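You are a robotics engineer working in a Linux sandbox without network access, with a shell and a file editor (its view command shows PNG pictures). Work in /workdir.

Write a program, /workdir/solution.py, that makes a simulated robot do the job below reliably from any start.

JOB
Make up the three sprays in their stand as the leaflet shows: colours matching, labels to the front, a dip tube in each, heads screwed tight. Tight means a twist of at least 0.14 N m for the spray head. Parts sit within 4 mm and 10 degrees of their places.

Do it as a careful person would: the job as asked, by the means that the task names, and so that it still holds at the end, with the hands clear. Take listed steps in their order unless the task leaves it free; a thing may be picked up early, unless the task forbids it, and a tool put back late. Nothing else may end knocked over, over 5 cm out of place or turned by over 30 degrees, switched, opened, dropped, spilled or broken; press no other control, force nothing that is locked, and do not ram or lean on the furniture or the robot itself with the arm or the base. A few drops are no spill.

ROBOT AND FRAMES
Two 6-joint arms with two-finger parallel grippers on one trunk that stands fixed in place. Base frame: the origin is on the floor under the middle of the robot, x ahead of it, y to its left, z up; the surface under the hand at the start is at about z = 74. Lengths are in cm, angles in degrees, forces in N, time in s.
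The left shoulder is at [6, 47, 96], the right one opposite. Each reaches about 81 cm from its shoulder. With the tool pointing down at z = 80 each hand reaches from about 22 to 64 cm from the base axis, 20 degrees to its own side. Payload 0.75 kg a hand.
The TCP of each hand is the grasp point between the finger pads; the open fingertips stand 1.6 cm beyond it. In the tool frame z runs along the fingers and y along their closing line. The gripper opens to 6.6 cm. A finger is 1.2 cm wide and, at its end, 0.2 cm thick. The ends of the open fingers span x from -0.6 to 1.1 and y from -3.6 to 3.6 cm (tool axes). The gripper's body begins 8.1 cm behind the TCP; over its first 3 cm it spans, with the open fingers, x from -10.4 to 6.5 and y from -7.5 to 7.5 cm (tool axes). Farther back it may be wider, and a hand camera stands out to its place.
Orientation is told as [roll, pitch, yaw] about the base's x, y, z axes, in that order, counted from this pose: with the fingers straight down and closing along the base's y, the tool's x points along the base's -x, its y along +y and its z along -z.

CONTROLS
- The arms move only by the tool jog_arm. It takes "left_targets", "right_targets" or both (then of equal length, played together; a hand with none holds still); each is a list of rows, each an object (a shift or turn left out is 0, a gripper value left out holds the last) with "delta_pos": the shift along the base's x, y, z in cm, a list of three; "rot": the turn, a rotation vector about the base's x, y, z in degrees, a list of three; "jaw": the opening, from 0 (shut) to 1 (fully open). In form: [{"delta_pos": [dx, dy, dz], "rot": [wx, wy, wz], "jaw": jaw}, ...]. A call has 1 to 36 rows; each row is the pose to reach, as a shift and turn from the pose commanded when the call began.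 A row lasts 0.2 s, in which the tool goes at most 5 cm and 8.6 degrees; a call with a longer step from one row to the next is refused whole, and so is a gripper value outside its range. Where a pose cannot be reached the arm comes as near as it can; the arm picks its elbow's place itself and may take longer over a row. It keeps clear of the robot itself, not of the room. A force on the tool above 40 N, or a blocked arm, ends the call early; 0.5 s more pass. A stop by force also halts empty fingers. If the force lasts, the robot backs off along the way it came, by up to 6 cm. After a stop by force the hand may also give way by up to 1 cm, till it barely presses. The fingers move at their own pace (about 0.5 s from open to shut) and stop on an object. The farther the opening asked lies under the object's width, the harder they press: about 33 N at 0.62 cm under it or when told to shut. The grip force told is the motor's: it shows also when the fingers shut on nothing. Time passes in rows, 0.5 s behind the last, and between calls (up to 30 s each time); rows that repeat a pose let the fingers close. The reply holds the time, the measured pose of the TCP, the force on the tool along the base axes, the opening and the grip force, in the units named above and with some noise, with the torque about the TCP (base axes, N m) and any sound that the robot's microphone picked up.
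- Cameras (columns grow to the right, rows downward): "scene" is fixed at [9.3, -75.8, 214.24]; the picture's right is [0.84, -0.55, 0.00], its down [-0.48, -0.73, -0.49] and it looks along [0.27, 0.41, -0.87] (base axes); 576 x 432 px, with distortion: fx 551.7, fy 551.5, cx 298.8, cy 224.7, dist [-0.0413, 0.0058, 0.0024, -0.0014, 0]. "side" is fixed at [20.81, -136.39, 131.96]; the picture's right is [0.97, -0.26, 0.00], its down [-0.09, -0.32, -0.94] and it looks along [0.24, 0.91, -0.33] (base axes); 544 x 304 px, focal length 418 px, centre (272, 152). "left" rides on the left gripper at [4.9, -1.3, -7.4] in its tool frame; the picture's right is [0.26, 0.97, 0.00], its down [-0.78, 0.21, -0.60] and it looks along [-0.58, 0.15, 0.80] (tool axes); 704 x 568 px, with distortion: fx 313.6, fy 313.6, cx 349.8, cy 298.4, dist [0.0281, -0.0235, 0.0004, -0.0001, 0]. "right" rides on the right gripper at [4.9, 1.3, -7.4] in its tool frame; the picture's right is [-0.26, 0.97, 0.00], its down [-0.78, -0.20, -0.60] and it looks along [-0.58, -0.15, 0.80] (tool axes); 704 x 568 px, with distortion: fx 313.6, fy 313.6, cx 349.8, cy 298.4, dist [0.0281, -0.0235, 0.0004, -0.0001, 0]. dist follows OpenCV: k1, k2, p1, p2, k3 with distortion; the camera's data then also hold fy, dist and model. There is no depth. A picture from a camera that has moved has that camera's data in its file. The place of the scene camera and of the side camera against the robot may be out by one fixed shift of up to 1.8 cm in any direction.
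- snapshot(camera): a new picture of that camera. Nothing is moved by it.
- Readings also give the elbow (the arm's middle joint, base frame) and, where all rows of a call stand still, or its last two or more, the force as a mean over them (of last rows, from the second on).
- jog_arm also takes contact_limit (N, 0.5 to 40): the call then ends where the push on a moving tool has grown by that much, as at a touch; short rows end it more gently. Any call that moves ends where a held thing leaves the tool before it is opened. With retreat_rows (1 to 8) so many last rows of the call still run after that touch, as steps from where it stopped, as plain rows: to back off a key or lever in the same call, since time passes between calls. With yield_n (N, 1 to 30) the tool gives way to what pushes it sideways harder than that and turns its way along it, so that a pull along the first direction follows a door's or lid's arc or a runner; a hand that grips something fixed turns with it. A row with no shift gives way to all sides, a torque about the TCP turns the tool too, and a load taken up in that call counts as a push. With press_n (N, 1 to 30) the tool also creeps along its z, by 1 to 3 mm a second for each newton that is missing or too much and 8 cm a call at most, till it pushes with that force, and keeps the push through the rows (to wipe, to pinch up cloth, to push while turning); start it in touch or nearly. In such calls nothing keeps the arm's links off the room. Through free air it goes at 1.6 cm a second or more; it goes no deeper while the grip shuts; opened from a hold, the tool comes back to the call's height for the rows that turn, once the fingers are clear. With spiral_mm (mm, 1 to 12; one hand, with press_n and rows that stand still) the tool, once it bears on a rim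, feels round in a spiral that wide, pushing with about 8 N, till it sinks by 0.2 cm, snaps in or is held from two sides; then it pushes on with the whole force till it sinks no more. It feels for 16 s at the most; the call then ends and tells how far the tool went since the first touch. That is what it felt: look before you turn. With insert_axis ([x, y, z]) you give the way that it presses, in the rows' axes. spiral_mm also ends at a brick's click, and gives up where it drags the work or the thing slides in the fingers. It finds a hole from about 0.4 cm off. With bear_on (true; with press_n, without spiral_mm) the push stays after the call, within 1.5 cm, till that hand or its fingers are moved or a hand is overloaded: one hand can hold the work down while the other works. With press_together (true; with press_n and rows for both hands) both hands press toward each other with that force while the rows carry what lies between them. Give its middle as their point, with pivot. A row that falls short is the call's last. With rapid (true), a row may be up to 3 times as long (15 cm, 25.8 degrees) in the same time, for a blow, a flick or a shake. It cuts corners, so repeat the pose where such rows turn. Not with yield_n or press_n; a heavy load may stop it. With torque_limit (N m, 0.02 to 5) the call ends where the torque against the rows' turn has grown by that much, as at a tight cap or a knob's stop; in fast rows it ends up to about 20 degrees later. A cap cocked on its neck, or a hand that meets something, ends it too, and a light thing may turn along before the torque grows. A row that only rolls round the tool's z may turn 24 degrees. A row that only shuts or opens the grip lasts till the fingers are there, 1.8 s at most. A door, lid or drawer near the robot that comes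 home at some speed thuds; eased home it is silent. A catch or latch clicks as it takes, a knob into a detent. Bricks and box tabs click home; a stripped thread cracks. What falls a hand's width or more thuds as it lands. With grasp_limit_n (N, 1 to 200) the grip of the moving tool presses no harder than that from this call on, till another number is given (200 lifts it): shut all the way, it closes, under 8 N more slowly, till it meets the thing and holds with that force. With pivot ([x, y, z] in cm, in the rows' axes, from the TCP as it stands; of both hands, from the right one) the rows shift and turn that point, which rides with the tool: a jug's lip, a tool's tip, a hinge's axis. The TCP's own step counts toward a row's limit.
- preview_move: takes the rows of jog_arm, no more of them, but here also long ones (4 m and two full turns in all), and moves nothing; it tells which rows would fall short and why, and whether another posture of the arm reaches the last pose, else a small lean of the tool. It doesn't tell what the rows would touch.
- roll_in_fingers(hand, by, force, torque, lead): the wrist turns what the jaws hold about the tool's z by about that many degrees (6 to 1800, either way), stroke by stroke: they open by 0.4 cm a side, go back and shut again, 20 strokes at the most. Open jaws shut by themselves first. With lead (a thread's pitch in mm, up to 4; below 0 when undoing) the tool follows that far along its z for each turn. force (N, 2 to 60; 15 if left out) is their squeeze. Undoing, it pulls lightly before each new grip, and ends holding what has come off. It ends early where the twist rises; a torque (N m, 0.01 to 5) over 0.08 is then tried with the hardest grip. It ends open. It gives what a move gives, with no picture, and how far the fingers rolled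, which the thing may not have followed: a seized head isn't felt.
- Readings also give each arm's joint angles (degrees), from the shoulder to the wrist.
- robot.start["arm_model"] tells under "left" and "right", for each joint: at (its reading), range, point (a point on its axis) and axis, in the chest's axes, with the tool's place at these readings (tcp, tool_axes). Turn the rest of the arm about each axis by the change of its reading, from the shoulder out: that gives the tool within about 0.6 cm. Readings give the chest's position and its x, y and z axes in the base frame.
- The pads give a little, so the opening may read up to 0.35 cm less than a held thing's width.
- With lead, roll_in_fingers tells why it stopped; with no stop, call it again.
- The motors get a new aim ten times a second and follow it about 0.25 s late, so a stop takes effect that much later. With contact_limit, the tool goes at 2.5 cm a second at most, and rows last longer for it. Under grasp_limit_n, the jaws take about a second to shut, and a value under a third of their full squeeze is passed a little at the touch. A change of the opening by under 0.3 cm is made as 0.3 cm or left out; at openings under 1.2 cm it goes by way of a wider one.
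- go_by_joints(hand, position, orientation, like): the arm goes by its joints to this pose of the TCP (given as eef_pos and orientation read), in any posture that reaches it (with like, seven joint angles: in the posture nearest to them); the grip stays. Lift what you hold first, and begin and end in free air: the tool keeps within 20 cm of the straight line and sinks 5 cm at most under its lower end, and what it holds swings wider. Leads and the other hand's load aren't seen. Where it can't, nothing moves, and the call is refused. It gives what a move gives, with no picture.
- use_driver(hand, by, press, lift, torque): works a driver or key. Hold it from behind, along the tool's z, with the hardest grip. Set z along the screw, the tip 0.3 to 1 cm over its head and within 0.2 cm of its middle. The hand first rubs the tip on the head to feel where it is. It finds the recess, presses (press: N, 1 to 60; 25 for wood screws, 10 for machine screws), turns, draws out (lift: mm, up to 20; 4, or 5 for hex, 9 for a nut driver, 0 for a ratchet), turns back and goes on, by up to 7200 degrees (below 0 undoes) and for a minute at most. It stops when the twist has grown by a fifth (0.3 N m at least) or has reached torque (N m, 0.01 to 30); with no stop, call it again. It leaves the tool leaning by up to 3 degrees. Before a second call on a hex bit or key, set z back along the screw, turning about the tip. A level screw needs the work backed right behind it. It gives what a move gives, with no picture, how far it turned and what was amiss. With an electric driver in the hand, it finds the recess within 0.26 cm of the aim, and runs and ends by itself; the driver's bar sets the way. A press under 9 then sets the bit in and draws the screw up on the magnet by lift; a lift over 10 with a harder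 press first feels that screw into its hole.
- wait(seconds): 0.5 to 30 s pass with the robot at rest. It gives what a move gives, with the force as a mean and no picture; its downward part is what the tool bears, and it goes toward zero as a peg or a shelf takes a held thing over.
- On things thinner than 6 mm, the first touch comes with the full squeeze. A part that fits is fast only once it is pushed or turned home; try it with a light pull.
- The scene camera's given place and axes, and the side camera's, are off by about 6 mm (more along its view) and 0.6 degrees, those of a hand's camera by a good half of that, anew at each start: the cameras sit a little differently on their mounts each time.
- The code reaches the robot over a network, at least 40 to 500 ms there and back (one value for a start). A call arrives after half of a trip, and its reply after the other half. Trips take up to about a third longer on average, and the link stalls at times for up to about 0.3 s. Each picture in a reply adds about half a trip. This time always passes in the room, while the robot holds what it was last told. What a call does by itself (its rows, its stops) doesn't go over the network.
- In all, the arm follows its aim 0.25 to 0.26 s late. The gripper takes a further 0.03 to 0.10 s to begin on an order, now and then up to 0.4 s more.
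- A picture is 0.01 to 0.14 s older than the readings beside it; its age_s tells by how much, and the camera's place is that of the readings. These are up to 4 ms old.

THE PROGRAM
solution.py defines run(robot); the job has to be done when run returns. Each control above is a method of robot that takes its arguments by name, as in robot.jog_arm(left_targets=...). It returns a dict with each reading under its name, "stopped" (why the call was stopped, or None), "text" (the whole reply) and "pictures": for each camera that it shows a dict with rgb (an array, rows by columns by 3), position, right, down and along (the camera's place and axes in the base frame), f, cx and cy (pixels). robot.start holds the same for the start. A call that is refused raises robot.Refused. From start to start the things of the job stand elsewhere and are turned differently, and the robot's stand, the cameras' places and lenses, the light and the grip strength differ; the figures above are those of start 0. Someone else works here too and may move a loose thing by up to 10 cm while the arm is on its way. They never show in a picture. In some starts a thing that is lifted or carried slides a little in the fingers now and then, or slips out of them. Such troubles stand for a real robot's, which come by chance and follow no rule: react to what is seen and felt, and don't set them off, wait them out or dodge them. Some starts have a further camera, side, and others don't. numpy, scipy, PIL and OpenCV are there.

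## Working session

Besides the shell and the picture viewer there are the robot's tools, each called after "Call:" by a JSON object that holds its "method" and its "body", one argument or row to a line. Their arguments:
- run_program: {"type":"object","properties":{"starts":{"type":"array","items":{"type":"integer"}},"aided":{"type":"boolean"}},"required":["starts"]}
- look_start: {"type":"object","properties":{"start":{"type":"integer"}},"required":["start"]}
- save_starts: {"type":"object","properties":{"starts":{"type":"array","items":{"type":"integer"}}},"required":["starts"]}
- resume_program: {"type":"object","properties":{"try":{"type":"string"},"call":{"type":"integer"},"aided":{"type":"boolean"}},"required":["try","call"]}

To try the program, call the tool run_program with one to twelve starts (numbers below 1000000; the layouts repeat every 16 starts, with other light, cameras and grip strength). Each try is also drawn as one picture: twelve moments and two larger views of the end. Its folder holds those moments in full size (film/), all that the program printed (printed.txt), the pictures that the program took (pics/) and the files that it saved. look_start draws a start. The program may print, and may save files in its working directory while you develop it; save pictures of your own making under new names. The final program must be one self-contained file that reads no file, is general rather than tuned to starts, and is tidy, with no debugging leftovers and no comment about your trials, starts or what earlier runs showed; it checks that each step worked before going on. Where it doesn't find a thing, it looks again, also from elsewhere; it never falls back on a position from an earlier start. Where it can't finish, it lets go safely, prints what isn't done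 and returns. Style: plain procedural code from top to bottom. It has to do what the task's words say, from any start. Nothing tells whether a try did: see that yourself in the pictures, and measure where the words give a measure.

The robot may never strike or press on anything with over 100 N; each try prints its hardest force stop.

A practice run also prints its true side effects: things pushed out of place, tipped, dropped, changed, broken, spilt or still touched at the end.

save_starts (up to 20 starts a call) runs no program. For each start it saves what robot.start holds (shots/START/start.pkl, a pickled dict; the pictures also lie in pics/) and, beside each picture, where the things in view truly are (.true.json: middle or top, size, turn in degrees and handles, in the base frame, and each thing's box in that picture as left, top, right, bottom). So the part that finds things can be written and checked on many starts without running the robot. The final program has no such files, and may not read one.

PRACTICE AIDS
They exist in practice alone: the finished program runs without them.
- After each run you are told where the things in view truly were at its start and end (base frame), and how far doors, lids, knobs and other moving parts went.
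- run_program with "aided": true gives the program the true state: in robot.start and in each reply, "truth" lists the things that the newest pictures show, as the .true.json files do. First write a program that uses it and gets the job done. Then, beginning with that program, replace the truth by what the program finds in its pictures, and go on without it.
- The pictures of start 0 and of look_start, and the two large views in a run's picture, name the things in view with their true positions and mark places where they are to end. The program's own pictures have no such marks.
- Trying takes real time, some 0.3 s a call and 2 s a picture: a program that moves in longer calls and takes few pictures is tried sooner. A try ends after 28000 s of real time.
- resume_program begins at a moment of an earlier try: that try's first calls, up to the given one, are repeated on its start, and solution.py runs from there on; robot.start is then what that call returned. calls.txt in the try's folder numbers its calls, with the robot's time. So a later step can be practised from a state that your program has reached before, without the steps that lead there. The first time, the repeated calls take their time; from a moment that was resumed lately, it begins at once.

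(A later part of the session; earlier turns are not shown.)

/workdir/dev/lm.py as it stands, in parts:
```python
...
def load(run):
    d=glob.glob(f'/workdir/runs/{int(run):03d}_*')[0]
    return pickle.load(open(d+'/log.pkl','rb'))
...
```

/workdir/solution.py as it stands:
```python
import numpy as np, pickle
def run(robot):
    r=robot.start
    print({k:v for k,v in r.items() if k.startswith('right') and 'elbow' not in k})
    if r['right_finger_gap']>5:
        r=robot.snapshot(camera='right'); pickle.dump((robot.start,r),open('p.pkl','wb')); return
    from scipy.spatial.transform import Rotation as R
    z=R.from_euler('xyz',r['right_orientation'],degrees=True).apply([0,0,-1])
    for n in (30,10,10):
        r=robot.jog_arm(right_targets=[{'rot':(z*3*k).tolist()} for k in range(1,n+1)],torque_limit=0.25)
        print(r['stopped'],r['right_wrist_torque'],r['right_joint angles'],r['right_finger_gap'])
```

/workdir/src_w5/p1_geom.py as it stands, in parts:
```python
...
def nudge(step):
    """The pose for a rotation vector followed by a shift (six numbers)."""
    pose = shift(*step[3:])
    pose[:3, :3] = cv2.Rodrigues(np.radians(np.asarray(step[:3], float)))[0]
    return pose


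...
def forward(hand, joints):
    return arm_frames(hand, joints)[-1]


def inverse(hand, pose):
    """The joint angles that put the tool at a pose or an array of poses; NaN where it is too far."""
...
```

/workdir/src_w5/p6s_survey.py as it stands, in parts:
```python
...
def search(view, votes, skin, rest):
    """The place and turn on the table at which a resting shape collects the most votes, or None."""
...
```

View /workdir/m.png

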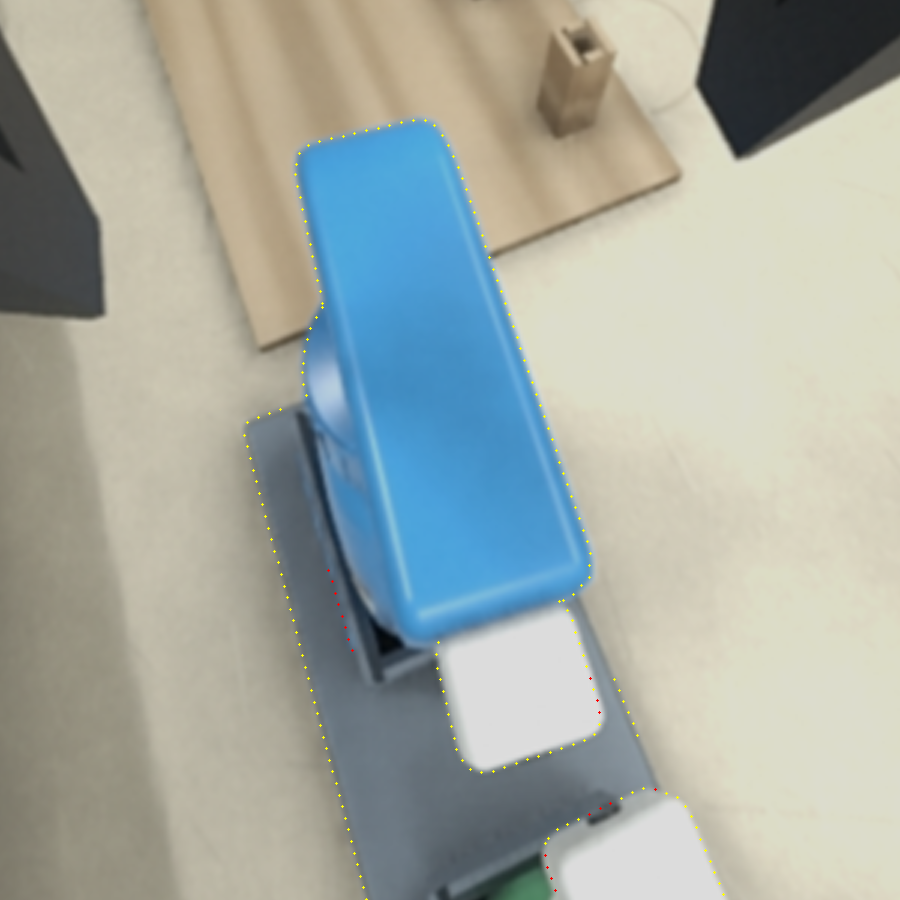

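```bash
cd /workdir && cp runs/017_start55/solution.py solution.py
```

```text
(no output)
```

Call:
{"method": "run_program", "body": {
  "starts": [55],
  "aided": true
}}

```text
start 55: the program ran to its end; ended at 1138 s after 836 calls; force stops 0; side effects: none; picture: runs/020_start55/film.png
truly, at the start (base frame, cm): spray stand middle [40.3, -12.7, 76.1], turned -89.0 degrees; refill bottle middle [32.1, 8.6, 81.9], turned 53.0 degrees; dip tube middle [43.3, 24.3, 82.0], turned 91.0 degrees; refill bottle middle [34.2, 24.5, 81.9], turned 161.0 degrees; dip tube middle [43.4, 16.8, 82.0], turned 91.0 degrees; refill bottle middle [34.3, 16.8, 81.9], turned 6.0 degrees; dip tube middle [43.8, 9.6, 82.0], turned 91.0 degrees; spray head middle [35.4, -58.2, 79.7], turned -10.0 degrees; spray head middle [38.1, -43.3, 79.7], turned -10.0 degrees; spray head middle [38.8, -51.1, 79.7], turned -10.0 degrees; bottle and tube board middle [38.1, 16.8, 77.0], turned -89.0 degrees
truly, at the end (base frame, cm): spray stand middle [32.6, -12.9, 76.1], turned -90.0 degrees; refill bottle middle [32.7, -1.8, 82.3], turned -95.0 degrees; dip tube middle [32.6, -1.7, 83.4], turned -97.0 degrees; refill bottle middle [32.6, -13.0, 82.3], turned -96.0 degrees; dip tube middle [32.7, -12.9, 83.4], turned 38.0 degrees; refill bottle middle [32.6, -24.1, 82.3], turned -96.0 degrees; dip tube middle [32.6, -24.1, 83.4], turned 120.0 degrees; spray head middle [32.7, -0.9, 91.3], turned -90.0 degrees; spray head middle [32.7, -12.1, 91.3], turned -93.0 degrees; spray head middle [32.6, -23.2, 91.3], turned -90.0 degrees; spray head board middle [38.6, -51.1, 75.7], turned -100.0 degrees; spray leaflet middle [61.8, -37.3, 87.3], turned -89.0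 degrees
The three sprays are made up.
end t1138 cpu87 calls836 pics202
```

```bash
cd /workdir; grep -A45 "carry blue head" runs/020_start55/notes.txt | cut -c1-150 | head -40; echo; grep -A20 "carry blue head" runs/017_start55/notes.txt | cut -c1-150 | head -6; echo; grep -h "tighten:" runs/017*/notes.txt runs/020*/notes.txt | grep -o "[bgp]h([0-9][0-9][0-9] [0-9.]* [0-9.]*)" | awk '{print substr($2,1,3)}' | sort | uniq -c;  grep -h "tighten:" runs/017*/notes.txt runs/020*/notes.txt | grep -o "[bgp]h([0-9][0-9][0-9] [0-9.]* [0-9.]*)" | awk '{print substr($3,1,1)}' | sort | uniq -c
```

```text
c710 t946 carry blue head right head to blue bottle [0. 0.] cost 0.0 tilt 0
   #173 c713 r aim<grasp<pick: bh(155 0.90 0.5)
   #174 c717 r aim<grasp<pick: bh(217 0.68 0.9)
   #175 c721 r pick: bh(193 0.82 0.5)
   #176 c724 r lower<place: s(62 1.00 0.2) bh(166 0.82 0.1) gh(58 0.98 0.5) ph(70 0.96 0.3)
   #177 c727 r aim<lower<place: s(62 1.00 0.1) bh(166 0.84 0.1) gh(57 0.98 0.4) ph(71 0.96 0.1)
   #178 c729 l aim<lower<place: s(99 0.89 0.5) bb(36 0.92 0.2) bh(92 0.87 0.7) gh(31 0.90 0.5) ph(26 1.00 0.3) dt1(18 0.94 0.4)
   #179 c732 r aim<lower<place: s(64 0.98 0.9) bh(162 0.85 0.1) gh(78 0.96 1.1) ph(75 0.96 0.4)
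   #180 c734 l aim<lower<place: s(99 0.89 0.3) bb(32 1.00 0.1) bh(78 0.88 0.6) gh(28 0.93 0.3) ph(22 1.00 0.3)
   #181 c738 r lower<place: s(63 0.98 0.9) bh(164 0.83 0.5) gh(97 0.95 0.5) ph(82 0.94 0.5)
   #182 c740 l lower<place: s(99 0.89 0.3) bb(21 1.00 0.8) bh(74 0.78 0.6) gh(22 0.86 0.2) ph(16 0.94 0.1)
c740 t984 lowered blue head [ 0.37  0.41  0.14 -0.    0.1   0.09]
        true [32.7, -0.9, 92.1] y-86.0 t0 z[88.6, 95.6] | est-true [0.03 0.2  0.08] y0.1 t0.4
c742 t989 stroke blue head 12 z 88.60 0.06 None
   #183 c748 r aim<grasp<tighten: s(89 0.79 0.3) bh(115 0.99 0.3) gh(32 0.79 0.5)
   #184 c752 r aim<grasp<tighten: s(106 0.78 0.3) bh(157 0.88 1.0) gh(30 0.33 0.0)
c754 t1010 stroke blue head 191 z 88.42 0.1 None
   #185 c760 r aim<grasp<tighten: s(74 0.74 0.3) bh(125 0.95 0.5) gh(37 0.88 0.4)
   #186 c764 r aim<grasp<tighten: s(84 0.73 0.9) bh(185 0.81 1.0) gh(33 0.90 0.4)
c766 t1032 stroke blue head 371 z 88.27 0.09 None
   #187 c772 r aim<grasp<tighten: s(91 0.78 0.4) bh(118 0.99 1.7) gh(32 0.90 0.3)
   #188 c775 r aim<grasp<tighten: s(111 0.77 0.6) bh(156 0.93 0.9) gh(29 0.93 0.4)
c777 t1051 stroke blue head 552 z 88.34 0.07 None
   #189 c783 r aim<grasp<tighten: s(77 0.74 0.2) bh(123 0.97 1.7) gh(34 0.85 0.4)
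   #190 c787 r aim<grasp<tighten: s(86 0.73 0.2) bh(181 0.87 0.9) gh(33 0.90 0.4)
c789 t1070 stroke blue head 675 z 87.96 0.08 None
   #191 c795 r aim<grasp<tighten: s(73 0.99 0.3) bh(117 0.99 1.4) gh(73 0.89 0.3)
   #192 c800 r aim<grasp<tighten: s(86 0.90 0.4) bh(158 0.90 1.0) gh(86 0.85 0.8)
c802 t1092 stroke blue head 759 z 87.81 1.79 None
   #193 c807 r twist<tighten: s(119 0.84 0.3) bh(121 0.98 1.8) gh(90 0.92 0.5)
c807 t1097 placed blue head [ 0.23  0.64  0.35 -0.04 -0.    0.07] True False False
        true [32.7, -0.9, 91.3] y-90.0 t0 z[87.8, 94.8] | est-true [0.01 0.2  0.09] y0.5 t0.6

c631 t825 carry blue head right head to blue bottle [0. 0.] cost 0.0 tilt 0
   #158 c634 r aim<grasp<pick: bh(159 0.91 0.7)
   #159 c637 r aim<grasp<pick: bh(214 0.73 0.8)
   #160 c641 r pick: bh(184 0.87 0.7)
   #161 c644 r lower<place: s(62 1.00 0.6) bh(161 0.84 0.2) gh(68 0.96 0.8) ph(69 0.94 0.3)
   #162 c647 r aim<lower<place: s(60 1.00 1.1) bh(161 0.85 0.1) gh(68 0.97 0.7) ph(70 0.94 0.2)

      1 0.2
      2 0.4
      4 0.5
      7 0.6
     67 0.7
    110 0.8
    285 0.9
     40 1.0
    283 0
    207 1
     23 2
      3 3
```

```bash
cd /workdir && cat > dev/c.py <<'E'
import pickle,sys
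import numpy as np
C=pickle.load(open('/workdir/runs/%s/calls.pkl'%sys.argv[1],'rb')); h=sys.argv[2]
for c in C[int(sys.argv[3])-1:int(sys.argv[4])]:
    a={k[:9]:((v[0],{q:np.round(w,2).tolist() for q,w in v[1].items()}) if k.endswith('targets') else v) for k,v in c[2].items()}
    if c[1]!='snapshot': print(c[0],str(a).replace("'",""),*[c[3].get(h+'_'+k) for k in('eef_pos','orientation','ft_force','finger_gap','joint angles')])
E
python3 dev/c.py 017_start55 right 663 682
```

```text
663 {left_targ: (14, {delta_pos: [-10.53, 38.79, 13.34], rot: [57.99, -74.97, -34.66]})} [32.62, -1.72, 94.2] [0.3, -0.9, -91.5] [6.5, 11.9, 13.9] 2.18 [59.8, 37.1, 0.0, 57.1, -0.7, 86.5, 151.3]
664 {right_tar: (2, {delta_pos: [0.1, 0.0, -0.05], rot: [0.24, -0.38, -11.09]}), torque_li: 0.3} [32.64, -1.74, 94.18] [0.6, -0.8, -102.1] [6.8, 12.3, 15.4] 2.18 [59.8, 37.0, 0.0, 57.3, -0.8, 86.3, 161.9]
665 {right_tar: (1, {delta_pos: [-0.01, -0.01, 0.3], rot: [0.06, -0.03, 0.09]})} [32.64, -1.74, 94.19] [0.6, -0.8, -102.2] [-3.3, -5.2, 4.4] 2.18 [59.8, 37.0, 0.0, 57.3, -0.8, 86.3, 162.0]
666 {right_tar: (3, {jaw: 1.0}), grasp_lim: 200} [32.65, -1.89, 93.92] [0.7, -1.2, -102.2] [-4.7, -9.9, -1.2] 6.59 [59.8, 37.0, 0.0, 57.8, -1.0, 86.1, 162.1]
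667 {right_tar: (3, {delta_pos: [-0.06, 0.05, 5.69], rot: [1.51, -0.88, 0.09]})} [32.73, -1.73, 98.09] [0.8, -0.9, -102.4] [-3.5, -5.4, -5.4] 6.59 [59.8, 37.1, 0.0, 49.7, -1.0, 93.9, 162.0]
668 {right_tar: (24, {delta_pos: [-0.03, -0.25, -1.91], rot: [-3.7, -0.01, 179.94]})} [32.47, -2.07, 97.83] [-0.3, 2.0, 77.4] [-9.1, -15.7, -3.6] 6.59 [59.8, 37.0, 0.0, 50.3, -0.9, 94.6, -17.7]
669 {seconds: 0.5} [32.49, -2.06, 97.82] [-0.3, 1.9, 77.5] [-9.8, -13.8, -3.5] 6.59 [59.8, 37.0, 0.0, 50.2, -0.9, 94.6, -17.8]
671 {right_tar: (2, {delta_pos: [0.05, 0.32, -2.77], rot: [1.55, -0.97, 0.07]})} [32.57, -2.06, 93.63] [-0.7, 1.5, 77.6] [8.8, 15.1, 1.3] 6.59 [59.8, 36.9, 0.0, 58.4, -1.1, 85.9, -17.8]
672 {right_tar: (1, {delta_pos: [-0.09, 0.37, 1.03], rot: [0.81, -0.0, -0.01]})} [32.52, -1.85, 94.13] [-0.7, 1.2, 77.6] [-0.2, -1.0, -4.4] 6.59 [60.0, 36.9, 0.0, 57.5, -1.1, 86.5, -17.6]
673 {seconds: 0.5} [32.54, -1.77, 94.27] [-0.8, 1.0, 77.6] [-1.2, -2.8, -6.3] 6.59 [60.0, 36.9, 0.0, 57.2, -1.1, 86.7, -17.6]
675 {right_tar: (3, {jaw: 0.0}), grasp_lim: 200} [32.46, -1.7, 94.26] [-0.5, 0.9, 77.6] [4.5, 6.9, -0.6] 2.22 [60.0, 36.9, 0.0, 57.2, -0.8, 86.7, -17.6]
676 {right_tar: (24, {delta_pos: [0.41, -0.48, 0.12], rot: [4.94, 3.15, -179.84]}), torque_li: 0.3} [32.88, -1.86, 94.28] [0.6, -1.9, -101.9] [9.8, 18.4, 2.4] 2.22 [59.7, 37.9, 0.0, 55.4, -1.2, 88.2, 161.6]
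677 {right_tar: (1, {delta_pos: [0.11, 0.19, 0.55], rot: [-0.68, 0.4, -0.02]})} [32.92, -1.73, 95.97] [0.6, -1.7, -102.0] [-9.0, -13.1, -4.8] 2.22 [59.7, 38.0, 0.0, 52.1, -1.1, 91.3, 161.6]
678 {right_tar: (3, {jaw: 1.0}), grasp_lim: 200} [32.9, -1.67, 96.17] [0.5, -1.5, -102.1] [-7.2, -11.5, -3.2] 6.59 [59.7, 38.0, 0.0, 51.7, -0.9, 91.6, 161.7]
679 {right_tar: (3, {delta_pos: [0.04, 0.14, 2.16], rot: [-1.8, 1.07, -0.07]})} [33.03, -1.41, 98.8] [0.1, -2.7, -102.1] [-12.1, -17.5, -6.3] 6.59 [59.7, 40.9, 0.0, 41.5, -0.9, 100.1, 161.6]
680 {right_tar: (25, {delta_pos: [-0.27, -0.51, 0.57], rot: [0.47, -5.42, -179.38]})} [32.71, -1.79, 99.73] [-0.2, 2.0, 78.1] [3.0, 3.7, 5.3] 6.59 [59.7, 38.8, 0.0, 43.4, -0.9, 99.7, -18.5]
681 {seconds: 0.5} [32.73, -1.79, 99.71] [-0.2, 2.1, 78.3] [2.3, 4.7, 4.0] 6.59 [59.7, 38.8, 0.0, 43.5, -0.9, 99.6, -18.8]
```

```bash
cd /workdir && cat > dev/t1.py <<'E'
import pickle,glob,numpy as np
np.set_printoptions(precision=2,suppress=True,linewidth=200)
R=[]
for f in sorted(glob.glob('runs/0[12][70]_*/calls.pkl')):
    C=pickle.load(open(f,'rb'))
    for i,c in enumerate(C):
        if 'torque_limit' in c[2] and 'torque_limit' not in C[i+1][2]:
            h=[k for k in c[2] if k.endswith('targets')][0][:-8]
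            z=[C[j][3][h+'_eef_pos'][2] for j in range(i-1,i+3)]
            R.append((int(f[14:16]),c[0],c[2][h+'_targets'][0],c[2][h+'_targets'][1]['delta_pos'][2],z[1]-z[0],C[i+1][2][h+'_targets'][1]['delta_pos'][2],z[2]-z[1],z[3]-z[2]))
R=np.array(R); print(len(R)); print(np.percentile(R[:,3:],[0,5,25,50,75,95,100],axis=0)); print(R[np.argsort(-R[:,4]-R[:,6])[:8]])
E
python3 dev/t1.py
```

```text
219
[[-2.69 -0.32 -0.71 -0.04 -0.42]
 [-2.32 -0.25 -0.   -0.01 -0.28]
 [-0.79 -0.19  0.04  0.   -0.03]
 [-0.09 -0.12  0.17  0.    0.  ]
 [ 0.46 -0.04  0.31  0.01  0.01]
 [ 1.52  0.02  0.5   0.27  0.11]
 [ 2.26  0.31  1.64  1.69  0.36]]
[[ 55.   676.    24.     0.12   0.02   0.55   1.69   0.2 ]
 [ 54.   735.    23.    -2.39  -0.19   1.64   1.28   0.32]
 [ 55.   803.    24.    -0.82  -0.19   1.54   0.89   0.06]
 [ 54.   775.    18.    -2.34  -0.15   0.91   0.66  -0.11]
 [ 48.   633.    24.     1.7   -0.02   0.49   0.51   0.27]
 [ 58.   699.    24.    -0.84   0.31   0.37   0.18  -0.02]
 [ 59.   628.    24.    -1.93  -0.11   1.41   0.57   0.  ]
 [ 56.   710.    24.    -2.4   -0.25   0.89   0.67   0.06]]
```

```bash
cd /workdir && cat > dev/trk.py <<'E'
exec(open('/workdir/dev/off.py').read())
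def trace(run):
    C=pickle.load(open('/workdir/runs/%s/calls.pkl'%run,'rb')); Q=lambda r,h: np.array(r[h+'_joint angles'])[[0,1,3,4,5,6]]
    cmd={}; out={h:[] for h in HANDS}; last=None
    for c in C:
        r=c[3]
        if c[1]=='snapshot': continue
        for h in HANDS:
            t=c[2].get(h+'_targets')
            if h not in cmd:
                if t: continue
                cmd[h]=forward(h,Q(r,h)-sag(Q(r,h)))
            if t and 'rot' in t[1]:
                M=nudge([*t[1]['rot'],0,0,0])@cmd[h]; M[:3,3]=cmd[h][:3,3]+t[1]['delta_pos']; cmd[h]=M
            if r['stopped']: cmd[h]=forward(h,Q(r,h))
            out[h].append((c[0],bool(t),bool(r['stopped']),*Q(r,h),*(Q(r,h)-inverse(h,cmd[h])-sag(Q(r,h)))))
    return {h:np.array(v) for h,v in out.items()}
if sys.argv[0].endswith('trk.py'):
  for s in sys.argv[1:]:
    T=trace(s)
    for h in HANDS:
        A=T[h]; A=A[A[:,1]>0]
        for part_ in np.array_split(A,3): print(s[-2:],h[0],np.nanpercentile(part_[:,9:],3,axis=0),np.nanpercentile(part_[:,9:],97,axis=0))
E
python3 dev/trk.py 017_start{48,50,54,55,57}
```

```text
48 l [-0.38 -1.22 -1.15 -0.37 -1.03 -0.7 ] [0.78 1.46 1.27 0.71 0.56 0.82]
48 l [-0.36 -1.52 -1.06 -0.47 -0.96 -0.46] [0.29 1.68 1.52 0.51 0.57 0.42]
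48 l [-0.5  -1.57 -0.87 -1.21 -0.99 -0.63] [0.53 1.38 1.05 0.58 0.41 0.61]
48 r [-0.47 -1.57 -0.99 -0.4  -0.95 -0.37] [0.73 1.77 1.49 0.46 0.86 1.21]
48 r [-0.67 -2.27 -2.18 -0.7  -0.73 -0.49] [0.42 1.5  0.88 1.72 2.65 1.76]
48 r [-1.1  -2.28 -4.79 -0.72 -0.6  -1.99] [0.4  2.28 0.53 2.45 4.74 1.77]
50 l [-0.29 -1.15 -0.71 -0.78 -0.91 -0.24] [0.56 1.73 1.45 0.07 0.3  0.61]
50 l [-0.27 -1.49 -0.95 -0.68 -0.98 -0.48] [0.32 1.69 1.15 0.49 0.51 0.45]
50 l [-0.53 -1.58 -0.83 -1.29 -1.09 -0.51] [0.68 1.75 1.26 0.44 0.23 0.76]
50 r [-0.93 -1.52 -0.67 -0.7  -1.09 -0.83] [0.43 1.55 1.44 0.75 0.55 0.75]
50 r [-0.47 -1.93 -0.74 -0.84 -1.15 -0.7 ] [0.44 1.5  1.04 1.31 1.56 1.21]
50 r [-0.7  -1.95 -3.15 -0.82 -0.59 -0.14] [0.45 1.74 0.3  0.93 3.5  1.52]
54 l [-0.32 -1.31 -1.26 -0.37 -0.82 -0.43] [0.54 1.77 1.01 0.27 0.74 0.66]
54 l [-0.46 -1.27 -0.81 -0.32 -0.74 -0.61] [0.41 1.59 0.94 0.34 0.27 0.37]
54 l [-0.65 -1.21 -0.96 -0.71 -0.97 -0.99] [0.44 1.79 0.8  1.06 0.35 0.51]
54 r [-0.52 -1.62 -0.76 -1.01 -1.09 -0.71] [0.43 1.64 1.32 0.59 0.48 1.  ]
54 r [-0.4  -1.79 -1.57 -0.58 -0.84 -1.12] [0.64 1.53 0.83 0.9  1.97 0.73]
54 r [-0.63 -2.09 -5.84 -1.25 -0.45 -0.82] [0.56 2.61 0.56 1.16 4.64 1.65]
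55 l [-0.31 -1.38 -1.6  -0.36 -0.88 -0.76] [0.45 2.18 0.94 0.52 0.95 0.45]
55 l [-0.18 -1.27 -0.94 -0.69 -0.75 -0.27] [0.47 1.94 1.01 0.34 0.47 0.78]
55 l [-0.58 -1.87 -2.62 -0.76 -0.97 -0.46] [0.43 2.34 1.46 0.68 2.19 0.55]
55 r [-0.45 -1.37 -0.73 -0.46 -1.04 -0.58] [0.6  1.78 1.11 0.43 0.5  0.58]
55 r [-0.31 -1.2  -0.78 -0.42 -0.86 -0.89] [0.45 1.57 0.71 0.42 0.51 0.48]
55 r [-0.68 -2.45 -4.31 -0.8  -0.67 -0.44] [0.58 2.33 0.89 1.37 4.05 1.88]
57 l [-0.41 -0.91 -0.85 -0.71 -1.22 -0.82] [0.71 1.89 1.32 0.53 1.01 0.96]
57 l [-0.39 -1.43 -0.29 -0.51 -1.12 -0.72] [0.27 1.61 1.73 0.64 0.14 0.43]
57 l [-0.42 -2.12 -0.42 -1.05 -2.01 -0.61] [0.46 1.57 3.27 0.3  0.29 0.69]
57 r [-1.21 -1.22 -0.74 -0.72 -0.72 -0.79] [0.52 1.53 1.12 0.48 0.44 0.5 ]
57 r [-0.39 -1.31 -0.87 -0.92 -0.73 -0.99] [0.4  1.68 1.19 0.4  0.52 0.42]
57 r [-0.55 -3.01 -4.03 -1.6  -0.5  -1.3 ] [0.9  1.57 1.15 1.36 4.12 1.57]
```

```bash
cd /workdir && cat > dev/t1.py <<'E'
exec(open('/workdir/dev/trk.py').read())
np.set_printoptions(precision=1)
for s,a,b in(('017_start55',655,700),('017_start54',728,790)):
    A=trace(s)['right']; C=pickle.load(open('/workdir/runs/%s/calls.pkl'%s,'rb'))
    for r in A[(A[:,0]>=a)&(A[:,0]<=b)&(A[:,1]>0)]:
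        c=C[int(r[0])-1]; print(int(r[0]),c[2]['right_targets'][0],'T' if 'torque_limit' in c[2] else 'j' if 'grasp_limit_n' in c[2] else ' ','S' if r[2] else ' ',r[4:6],r[9:],c[3]['right_ft_force'])
E
python3 dev/t1.py
```

```text
657 2     [36.9 56.9] [-0.  -0.  -3.4 -0.6  3.2  1.6] [-2.9, -6.5, 1.1]
658 1     [37.1 57.1] [ 0.3  0.  -4.1 -0.8  3.9  1.9] [6.9, 11.6, 14.2]
664 2 T   [37.  57.3] [ 0.2  0.1 -4.2 -0.4  4.   1.3] [6.8, 12.3, 15.4]
665 1     [37.  57.3] [ 0.2  0.3 -4.  -0.4  3.7  1.5] [-3.3, -5.2, 4.4]
666 3 j   [37.  57.8] [ 0.2  0.3 -3.5 -0.6  3.5  1.6] [-4.7, -9.9, -1.2]
667 3     [37.1 49.7] [ 0.1  2.3 -4.2 -0.6  3.6  1.6] [-3.5, -5.4, -5.4]
668 24     [37.  50.3] [-0.2 -1.3 -1.   0.7  0.8  1.5] [-9.1, -15.7, -3.6]
671 2     [36.9 58.4] [-0.4 -0.6  0.5  0.6 -0.2  1.1] [8.8, 15.1, 1.3]
672 1     [36.9 57.5] [-0.3 -0.6  1.4  0.2 -0.8  1.2] [-0.2, -1.0, -4.4]
675 3 j   [36.9 57.2] [-0.3 -0.6  1.1  0.5 -0.6  1.2] [4.5, 6.9, -0.6]
676 24 T   [37.9 55.4] [ 0.4  2.4 -3.9 -0.8  3.7  1.5] [9.8, 18.4, 2.4]
677 1     [38.  52.1] [ 0.4  1.3 -4.  -0.7  4.1  1.5] [-9.0, -13.1, -4.8]
678 3 j   [38.  51.7] [ 0.4  1.3 -4.4 -0.5  4.4  1.6] [-7.2, -11.5, -3.2]
679 3     [40.9 41.5] [ 0.3  1.4 -5.7 -0.5  4.6  1.5] [-12.1, -17.5, -6.3]
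680 25     [38.8 43.4] [-0.1 -1.2 -1.8  0.7  0.7  1.6] [3.0, 3.7, 5.3]
684 14     [-27.  114.9] [ 1.2  0.1 -1.8 -0.1  1.1  1.8] [6.7, 1.6, 4.5]
698 13     [ -9.4 105.1] [-0.5 -0.5 -1.2  1.3  2.   1. ] [-6.2, 2.7, -1.6]
729 3     [42.3 47.4] [-0.3  0.8 -0.9  0.8  0.3  0.6] [12.4, 22.8, 2.1]
730 1     [41.6 48.4] [-0.5  0.8 -1.   1.   0.2  0.5] [13.8, 21.5, 3.2]
731 1     [41.3 49.4] [-0.4  0.6 -0.2  0.7 -0.4  0.6] [12.5, 21.2, 2.1]
734 3 j   [41.3 49.4] [-0.4  0.6 -0.2  0.7 -0.   0.6] [6.3, 8.9, 0.3]
735 23 T   [43.3 45.9] [ 0.6  0.3 -4.3 -1.   3.9  0.9] [-10.5, -17.8, -3.5]
736 1     [44.1 42.2] [ 0.4  1.2 -5.  -0.8  4.6  1.4] [-13.6, -21.9, -6.1]
737 3 j   [44.1 41.5] [ 0.4  1.2 -5.7 -1.   4.8  1.4] [-3.8, -5.2, 1.0]
738 3     [48.  28.9] [ 0.2  2.4 -8.1 -0.9  5.8  1.6] [-12.5, -20.7, -6.3]
739 25     [44.7 32.5] [-0.2 -1.6 -1.   0.9  0.5  1.5] [-5.0, -7.8, -0.5]
742 4     [41.1 48.6] [-0.3  0.8 -1.   0.9  0.5  1.3] [13.0, 20.9, 2.9]
743 1     [40.8 48.6] [-0.   0.9 -1.1  0.6  0.6  1.2] [11.1, 21.4, 4.0]
746 1     [40.  50.7] [-0.4  0.7 -0.6  1.   0.1  0.6] [12.4, 19.5, 2.7]
749 3 j   [39.9 50.8] [-0.3  0.6 -0.5  0.9  0.1  0.6] [12.7, 21.0, 2.5]
750 24 T   [43.3 45.1] [ 0.5  2.9 -5.3 -0.8  4.3  1. ] [12.3, 20.4, 5.7]
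751 1     [43.2 45. ] [ 0.4  2.5 -4.5 -0.7  4.   1.4] [-4.3, -6.2, -0.7]
752 3 j   [43.2 45. ] [ 0.4  2.5 -4.5 -0.7  4.   1.4] [2.8, 4.2, -2.5]
753 3     [45.2 33.4] [ 0.6  1.2 -5.8 -1.   4.5  1.3] [-11.3, -18.0, -7.1]
754 24     [43.8 37. ] [-0.5 -1.1 -2.   0.9  0.5  1.4] [2.9, 3.9, 5.3]
757 3     [41.5 49.3] [-0.7  1.1 -1.2  1.1  0.4  0.7] [12.9, 21.2, 3.0]
758 1     [41.2 49.2] [-0.6  0.8 -0.5  0.6  0.2  0.6] [4.2, 4.3, -3.2]
759 1     [41.2 49.5] [-0.2 -2.  -0.1  0.8 -0.2  0.9] [1.1, 2.6, 2.3]
762 3 j   [41.2 49.5] [-0.2 -2.  -0.1  0.8 -0.3  0.8] [0.0, 1.8, 2.4]
763 24 T   [40.8 50.7] [ 0.3  0.  -4.2 -0.9  4.1  1. ] [-1.0, -1.8, 5.9]
764 1     [40.7 50.8] [ 0.3  0.6 -4.8 -0.8  4.2  1.4] [7.6, 14.7, 14.3]
765 3 j   [40.7 51. ] [ 0.3  0.6 -4.6 -0.8  4.1  1.4] [-1.0, -0.9, 1.2]
766 3     [40.6 44.8] [ 0.2  0.9 -4.  -0.8  3.5  1.7] [-9.4, -15.9, -6.1]
767 24     [42.3 40.7] [-0.4 -1.5 -0.5  0.9  0.3  1. ] [-11.9, -20.8, -7.2]
770 3     [41.2 49.8] [-0.3  1.2 -1.5  0.7  0.7  0.8] [11.5, 21.5, 2.8]
771 1     [40.4 51.6] [-0.6  0.8 -0.7  0.7  0.2  0.3] [12.6, 20.1, 1.8]
774 3 j   [40.2 52. ] [-0.6  0.6 -0.3  0.9 -0.   0.3] [12.0, 21.2, 2.4]
775 18 T   [43.1 47. ] [ 0.6 -0.2 -3.3 -1.3  2.8  1.2] [-5.3, -6.7, -0.2]
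776 1     [43.2 45.6] [ 0.5 -0.  -3.  -1.2  2.8  1.5] [-12.0, -19.4, -5.6]
777 3 j   [43.2 45.7] [ 0.5 -0.  -2.9 -1.3  2.3  1.5] [-1.8, -2.9, -0.4]
778 3     [45.2 35.2] [ 0.4  0.1 -3.7 -1.2  2.8  1.6] [-12.2, -22.1, -7.0]
779 26     [42.3 40.4] [-0.4 -0.7 -2.5  1.3  1.8  1.2] [1.2, 4.0, 5.7]
782 3     [41.4 50. ] [-0.7  1.7 -2.6  1.1  2.2  0.8] [14.0, 21.9, 3.5]
785 3 j   [41.1 50.5] [-0.7  1.4 -2.1  1.2  2.   0.5] [13.5, 21.1, 1.4]
786 26 T S [41.7 49.3] [-0.  -1.7 -0.   0.  -0.1 -0. ] [-1.2, -1.9, -1.7]
787 1     [41.7 49.2] [-0.  -1.2 -0.1  0.  -0.2 -0.2] [5.9, 9.8, 1.9]
788 3 j   [41.7 49.6] [-0.  -1.2  0.3  0.  -0.6  0.6] [9.3, 15.8, 3.5]
789 3     [41.6 40.4] [ 0.1 -1.7 -0.   0.  -0.1  1.1] [-8.8, -16.2, -7.4]
```

```bash
cd /workdir && cat > dev/slips.py <<'E'
import re,glob,sys
for f in sorted(sum((glob.glob('/workdir/runs/%s_*/notes.txt'%a) for a in sys.argv[1:]),[])):
    cur=None
    for l in open(f):
        m=re.match(r'c\d+ t\d+ carry (\w+ \w+(?: \d)?) (left|right) (\w+) to (.*) cost',l)
        if m: cur=''.join(w[0] for w in m[1].split()); info=l.strip(); h=m[2][0]
        m=re.match(r'   (#\d+ c\d+) (\w) (pick|lower<place|aim<lower<place): (.*)',l)
        if m and cur and m[2]==h:
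            q=re.search(cur+r'\((\d+) ([\d.]+) ([\d.]+)\)',m[4])
            if not q or float(q[2])<.6 or float(q[3])>2.3: print(f.split('/')[3],m[1],m[3],q and q[0],'|',info[info.index('carry')+6:])
E
python3 dev/slips.py 016 017 020
```

```text
017_start48 #95 c356 lower<place None | dip tube 2 right tube to green bottle [0. 0.] cost 0.4 tilt -8
017_start49 #33 c128 pick gb(45 0.47 1.1) | green bottle left bottle to stand [0. 0.] cost 2.6 tilt 22
017_start50 #17 c72 pick pb(155 0.48 1.3) | pink bottle left bottle to None [40. -6.] cost 6.3 tilt -22
017_start50 #96 c363 pick ph(204 0.86 2.4) | pink head right head to pink bottle [0. 0.] cost 0.5 tilt 0
017_start51 #46 c181 lower<place gb(278 0.66 3.3) | green bottle left body to None [30. 35.] cost 23.0 tilt 90
017_start51 #58 c226 pick gb(75 0.63 2.5) | green bottle right bottle to stand [0. 0.] cost 0.0 tilt 0
017_start51 #87 c337 lower<place dt3(14 0.53 0.2) | dip tube 3 right tube to pink bottle [0. 0.] cost 1.1 tilt -15
017_start52 #37 c172 pick bb(114 0.46 1.1) | blue bottle right bottle to stand [-11.2   0. ] cost 1.1 tilt -15
017_start52 #38 c175 lower<place bb(113 0.79 2.4) | blue bottle right bottle to stand [-11.2   0. ] cost 1.1 tilt -15
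017_start54 #67 c257 lower<place None | dip tube 3 left tube to blue bottle [0. 0.] cost 7.9 tilt 8
017_start54 #105 c400 lower<place None | dip tube 2 right tube to green bottle [0. 0.] cost 1.1 tilt 15
017_start55 #68 c258 lower<place None | dip tube 3 right tube to pink bottle [0. 0.] cost 0.3 tilt 8
017_start55 #88 c329 lower<place None | dip tube 2 right tube to green bottle [0. 0.] cost 0.3 tilt 8
017_start56 #84 c305 lower<place None | dip tube 1 right tube to pink bottle [0. 0.] cost 0.3 tilt 8
017_start57 #93 c378 pick gb(26 0.08 0.1) | green bottle left bottle to None [ 28. -18.] cost 11.1 tilt 45
017_start57 #190 c739 lower<place None | dip tube 1 left tube to pink bottle [0. 0.] cost 8.6 tilt -30
017_start58 #28 c120 pick pb(155 0.52 2.0) | pink bottle left bottle to None [ 32. -14.] cost 8.2 tilt -30
017_start58 #29 c123 lower<place pb(138 0.63 2.4) | pink bottle left bottle to None [ 32. -14.] cost 8.2 tilt -30
017_start58 #52 c217 pick gb(64 0.91 3.0) | green bottle left bottle to None [ 32. -14.] cost 8.2 tilt 30
```

```bash
cd /workdir && for s in 49 50 51 52 54 55 56 57 58 59; do echo == $s; grep -v '^   #' runs/017_start$s/notes.txt | grep -A4 "carry .* bottle .* to None" | grep -v '^--\|File\|Traceback' | sed 's/^c[0-9]* t[0-9]* //; s/  */ /g' | awk '/^carry/{printf "\n%s", $0; next} /^lowered/{p=1; printf " ||%s", substr($0,index($0,"[")); next} /^ true/{if(p) printf " %s", substr($0,index($0," y")); p=0; next} /^placed/{printf " ||%s", substr($0,index($0,"["))} END{print ""}' | grep -v '^$' | cut -c7-; done
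```

```text
== 49
pink bottle left bottle to None [44. -6.] cost 8.0 tilt -30 ||[-0.14 -0.12 -0.49 0.01 0.09 -0.23]  y-179.0 t1 z[74.0, 88.3] | est-true [ 0.01 -0.21 -0.23] y-1.5 t0.2 ||[-0.05 0.12 0.41 0.19 -0.06 -0. ]
== 50
pink bottle left bottle to None [40. -6.] cost 6.3 tilt -22 ||[-0.27 -0.06 -0.28 -0.04 -0.17 -0.25]  y1.0 t3 z[74.1, 88.5] | est-true [ 0.35 -0.24 -0.45] y-1.3 t0.3 ||[ 0.01 0.14 0.5 -0.19 -0.23 0. ]
green bottle left bottle to None [40. -6.] cost 6.3 tilt 22 ||[-0.16 0.03 -0.13 0.11 -0.34 -0.1 ]  y-1.0 t0 z[74.0, 88.2] | est-true [ 0.11 -0.02 -0.1 ] y0.9 t0.2 ||[-0.11 -0.01 -0.15 0.08 -0.3 -0.01]
== 51
pink bottle left bottle to None [32. 10.] cost 8.1 tilt 0 ||[-0.26 0.14 -0.23 0.24 -0.15 -0.21]  y0.0 t1 z[74.0, 88.2] | est-true [ 0.46 -0.12 -0.21] y-0.2 t0.3 ||[-0.13 -0.06 -0.52 0.02 -0.12 -0. ]
green bottle left body to None [30. 35.] cost 23.4 tilt 90
green bottle left body to None [30. 35.] cost 23.0 tilt 90 ||[-2.02 -0.35 0.45 -0.05 -0.16 0.08]  y180.0 t90 z[73.9, 77.8] | est-true [-0.01 0.02 -0.1 ] y0.3 t92.0 ||[-0.08 -0.28 -0.08 -0.16 -0.02 0.07]
green bottle left bottle to None [44. -6.] cost 11.5 tilt 45 ||[-0.29 -0.09 -0.18 0.02 0.03 -0.45]  y178.0 t1 z[74.0, 88.3] | est-true [ 0.29 0.03 -0.45] y1.8 t0.3 ||[ 0.18 0.12 -0.71 0.01 -0.03 -0.01]
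== 52
blue bottle left bottle to None [48. -2.] cost 8.2 tilt 22 ||[-0.27 0.16 -0.21 -0.32 -0.27 -0.2 ]  y89.0 t1 z[74.0, 88.3] | est-true [ 1.14 0.1 -0.2 ] y0.8 t0.3 ||[ 0.02 0.01 -0.77 -0.23 -0.11 -0.01]
== 54
blue bottle right bottle to None [ 52. -34.] cost 21.1 tilt 75 ||[-0.19 0.18 -0.48 0.13 -0.06 -0.1 ]  y27.0 t4 z[74.0, 88.4] | est-true [ 0.05 -0.64 -0.2 ] y-27.5 t0.3 ||[-0.15 0.09 -1.33 -0.05 0.64 -0.01]
pink bottle left bottle to None [44. -2.] cost 7.0 tilt 15 ||[-0.7 0.14 0.09 -0.01 -0.41 -0.14]  y45.0 t0 z[74.0, 88.2] | est-true [-0.37 -0.12 -0.14] y0.1 t0.7 ||[-0.01 0.03 -0.13 -0.03 -0.3 -0. ]
== 55
pink bottle left bottle to None [44. -2.] cost 6.9 tilt 15 ||[-0.76 -0.41 0.04 0.37 -0.33 -0.63]  y44.0 t0 z[74.0, 88.2] | est-true [ 0.09 0.25 -0.63] y1.0 t0.9 ||[ 0.22 -0.06 -0.51 0.38 -0.26 -0.01]
== 56
pink bottle left bottle to None [48. -2.] cost 8.3 tilt 22 ||[-0.66 -0.33 -0.11 0.09 -0.37 -0.32]  y47.0 t1 z[74.0, 88.3] | est-true [-0.36 -0.17 -0.42] y-2.1 t0.7 ||[-0.12 -0.03 0.5 -0.21 -0.3 0. ]
green bottle left bottle to None [48. -2.] cost 8.2 tilt 22 ||[-0.35 -0.02 -0.57 0.02 -0.37 0.37]  y16.0 t0 z[74.0, 88.2] | est-true [-0.2 -0.11 0.37] y-1.6 t0.4 ||[ 0.19 -0.15 -0.51 -0.17 -0.44 0.01]
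== 57
blue bottle right bottle to None [ 32. -34.] cost 7.0 tilt -15 ||[ 0.1 -0.15 0.33 0.45 0.12 -0.17]  y1.0 t5 z[74.0, 88.6] | est-true [ 0.43 -0.09 -0.37] y-0.7 t0.2 ||[-0.1 -0.13 -0.14 -0.91 0.12 -0.03]
pink bottle right body to None [ 39.94 -32.5 ] cost 20.5 tilt 75 ||[ 1.44 -0.15 -0.41 0.16 -0.01 -0.13]  y60.0 t90 z[73.9, 77.9] | est-true [-0.26 -0.06 -0.2 ] y-0.1 t91.4 ||[ 0.15 -0.2 -0.27 0.17 0.01 -0.14]
green bottle left bottle to None [ 28. -14.] cost 11.0 tilt 45
green bottle left bottle to None [ 28. -18.] cost 11.1 tilt 45 ||[-0.16 0.23 0.02 0.11 0.04 -0.36]  y166.0 t3 z[73.9, 88.5] | est-true [-0.05 -0.02 -0.46] y-1.0 t0.3 ||[ 0.06 0.03 0.36 0.49 0.38 -0.01]
pink bottle right bottle to None [ 40. -30.] cost 14.6 tilt -60 ||[-0.11 -0.32 0.57 0.18 -0.06 -0.12]  y43.0 t1 z[74.0, 88.3] | est-true [-0.07 -0.44 -0.12] y2.6 t0.3 ||[ 0.03 0.13 -0.42 0.29 0.34 -0. ]
== 58
blue bottle left body to None [30. 35.] cost 22.6 tilt 90 ||[ 1.52 -0.08 -0.47 -0.17 -0.02 -0.14]  y0.0 t90 z[73.9, 77.9] | est-true [ 0.52 -0.15 -0.22] y-0.1 t91.5 ||[ 0.04 0.16 -0.16 -0.11 0.03 -0.17]
pink bottle left bottle to None [ 32. -14.] cost 8.2 tilt -30 ||[ 0.06 0. -0.09 -0.03 0.18 -0.53]  y2.0 t0 z[74.0, 88.2] | est-true [ 0.67 -0.52 -0.53] y-2.1 t0.1 ||[-0.39 -0.15 0.48 -0.23 0.39 -0.06]
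green bottle left bottle to None [ 32. -14.] cost 8.2 tilt 30 ||[-0.46 -0.08 -0.05 0.09 -0.31 -0.12]  y-1.0 t1 z[74.0, 88.3] | est-true [ 0.28 -0.26 -0.12] y1.0 t0.5 ||[-0.16 -0.12 -0.18 0.25 -0.22 -0.01]
blue bottle left bottle to None [32. 18.] cost 10.3 tilt 45 ||[-0.17 0.24 0.29 0.03 -0.31 -0.28]  y-1.0 t1 z[74.0, 88.3] | est-true [ 0.46 -0.19 -0.28] y1.3 t0.3 ||[-0.1 -0.05 -0.19 0.05 -0.34 0.01]
== 59
blue bottle left bottle to None [44. -2.] cost 6.8 tilt 15 ||[ 0.25 -0.37 -0.09 0.16 0.01 -0.35]  y1.0 t1 z[74.0, 88.3] | est-true [ 0.71 0.68 -0.45] y-1.1 t0.5 ||[ 0.02 -0.09 0.69 0.02 -0.01 -0.01]
```

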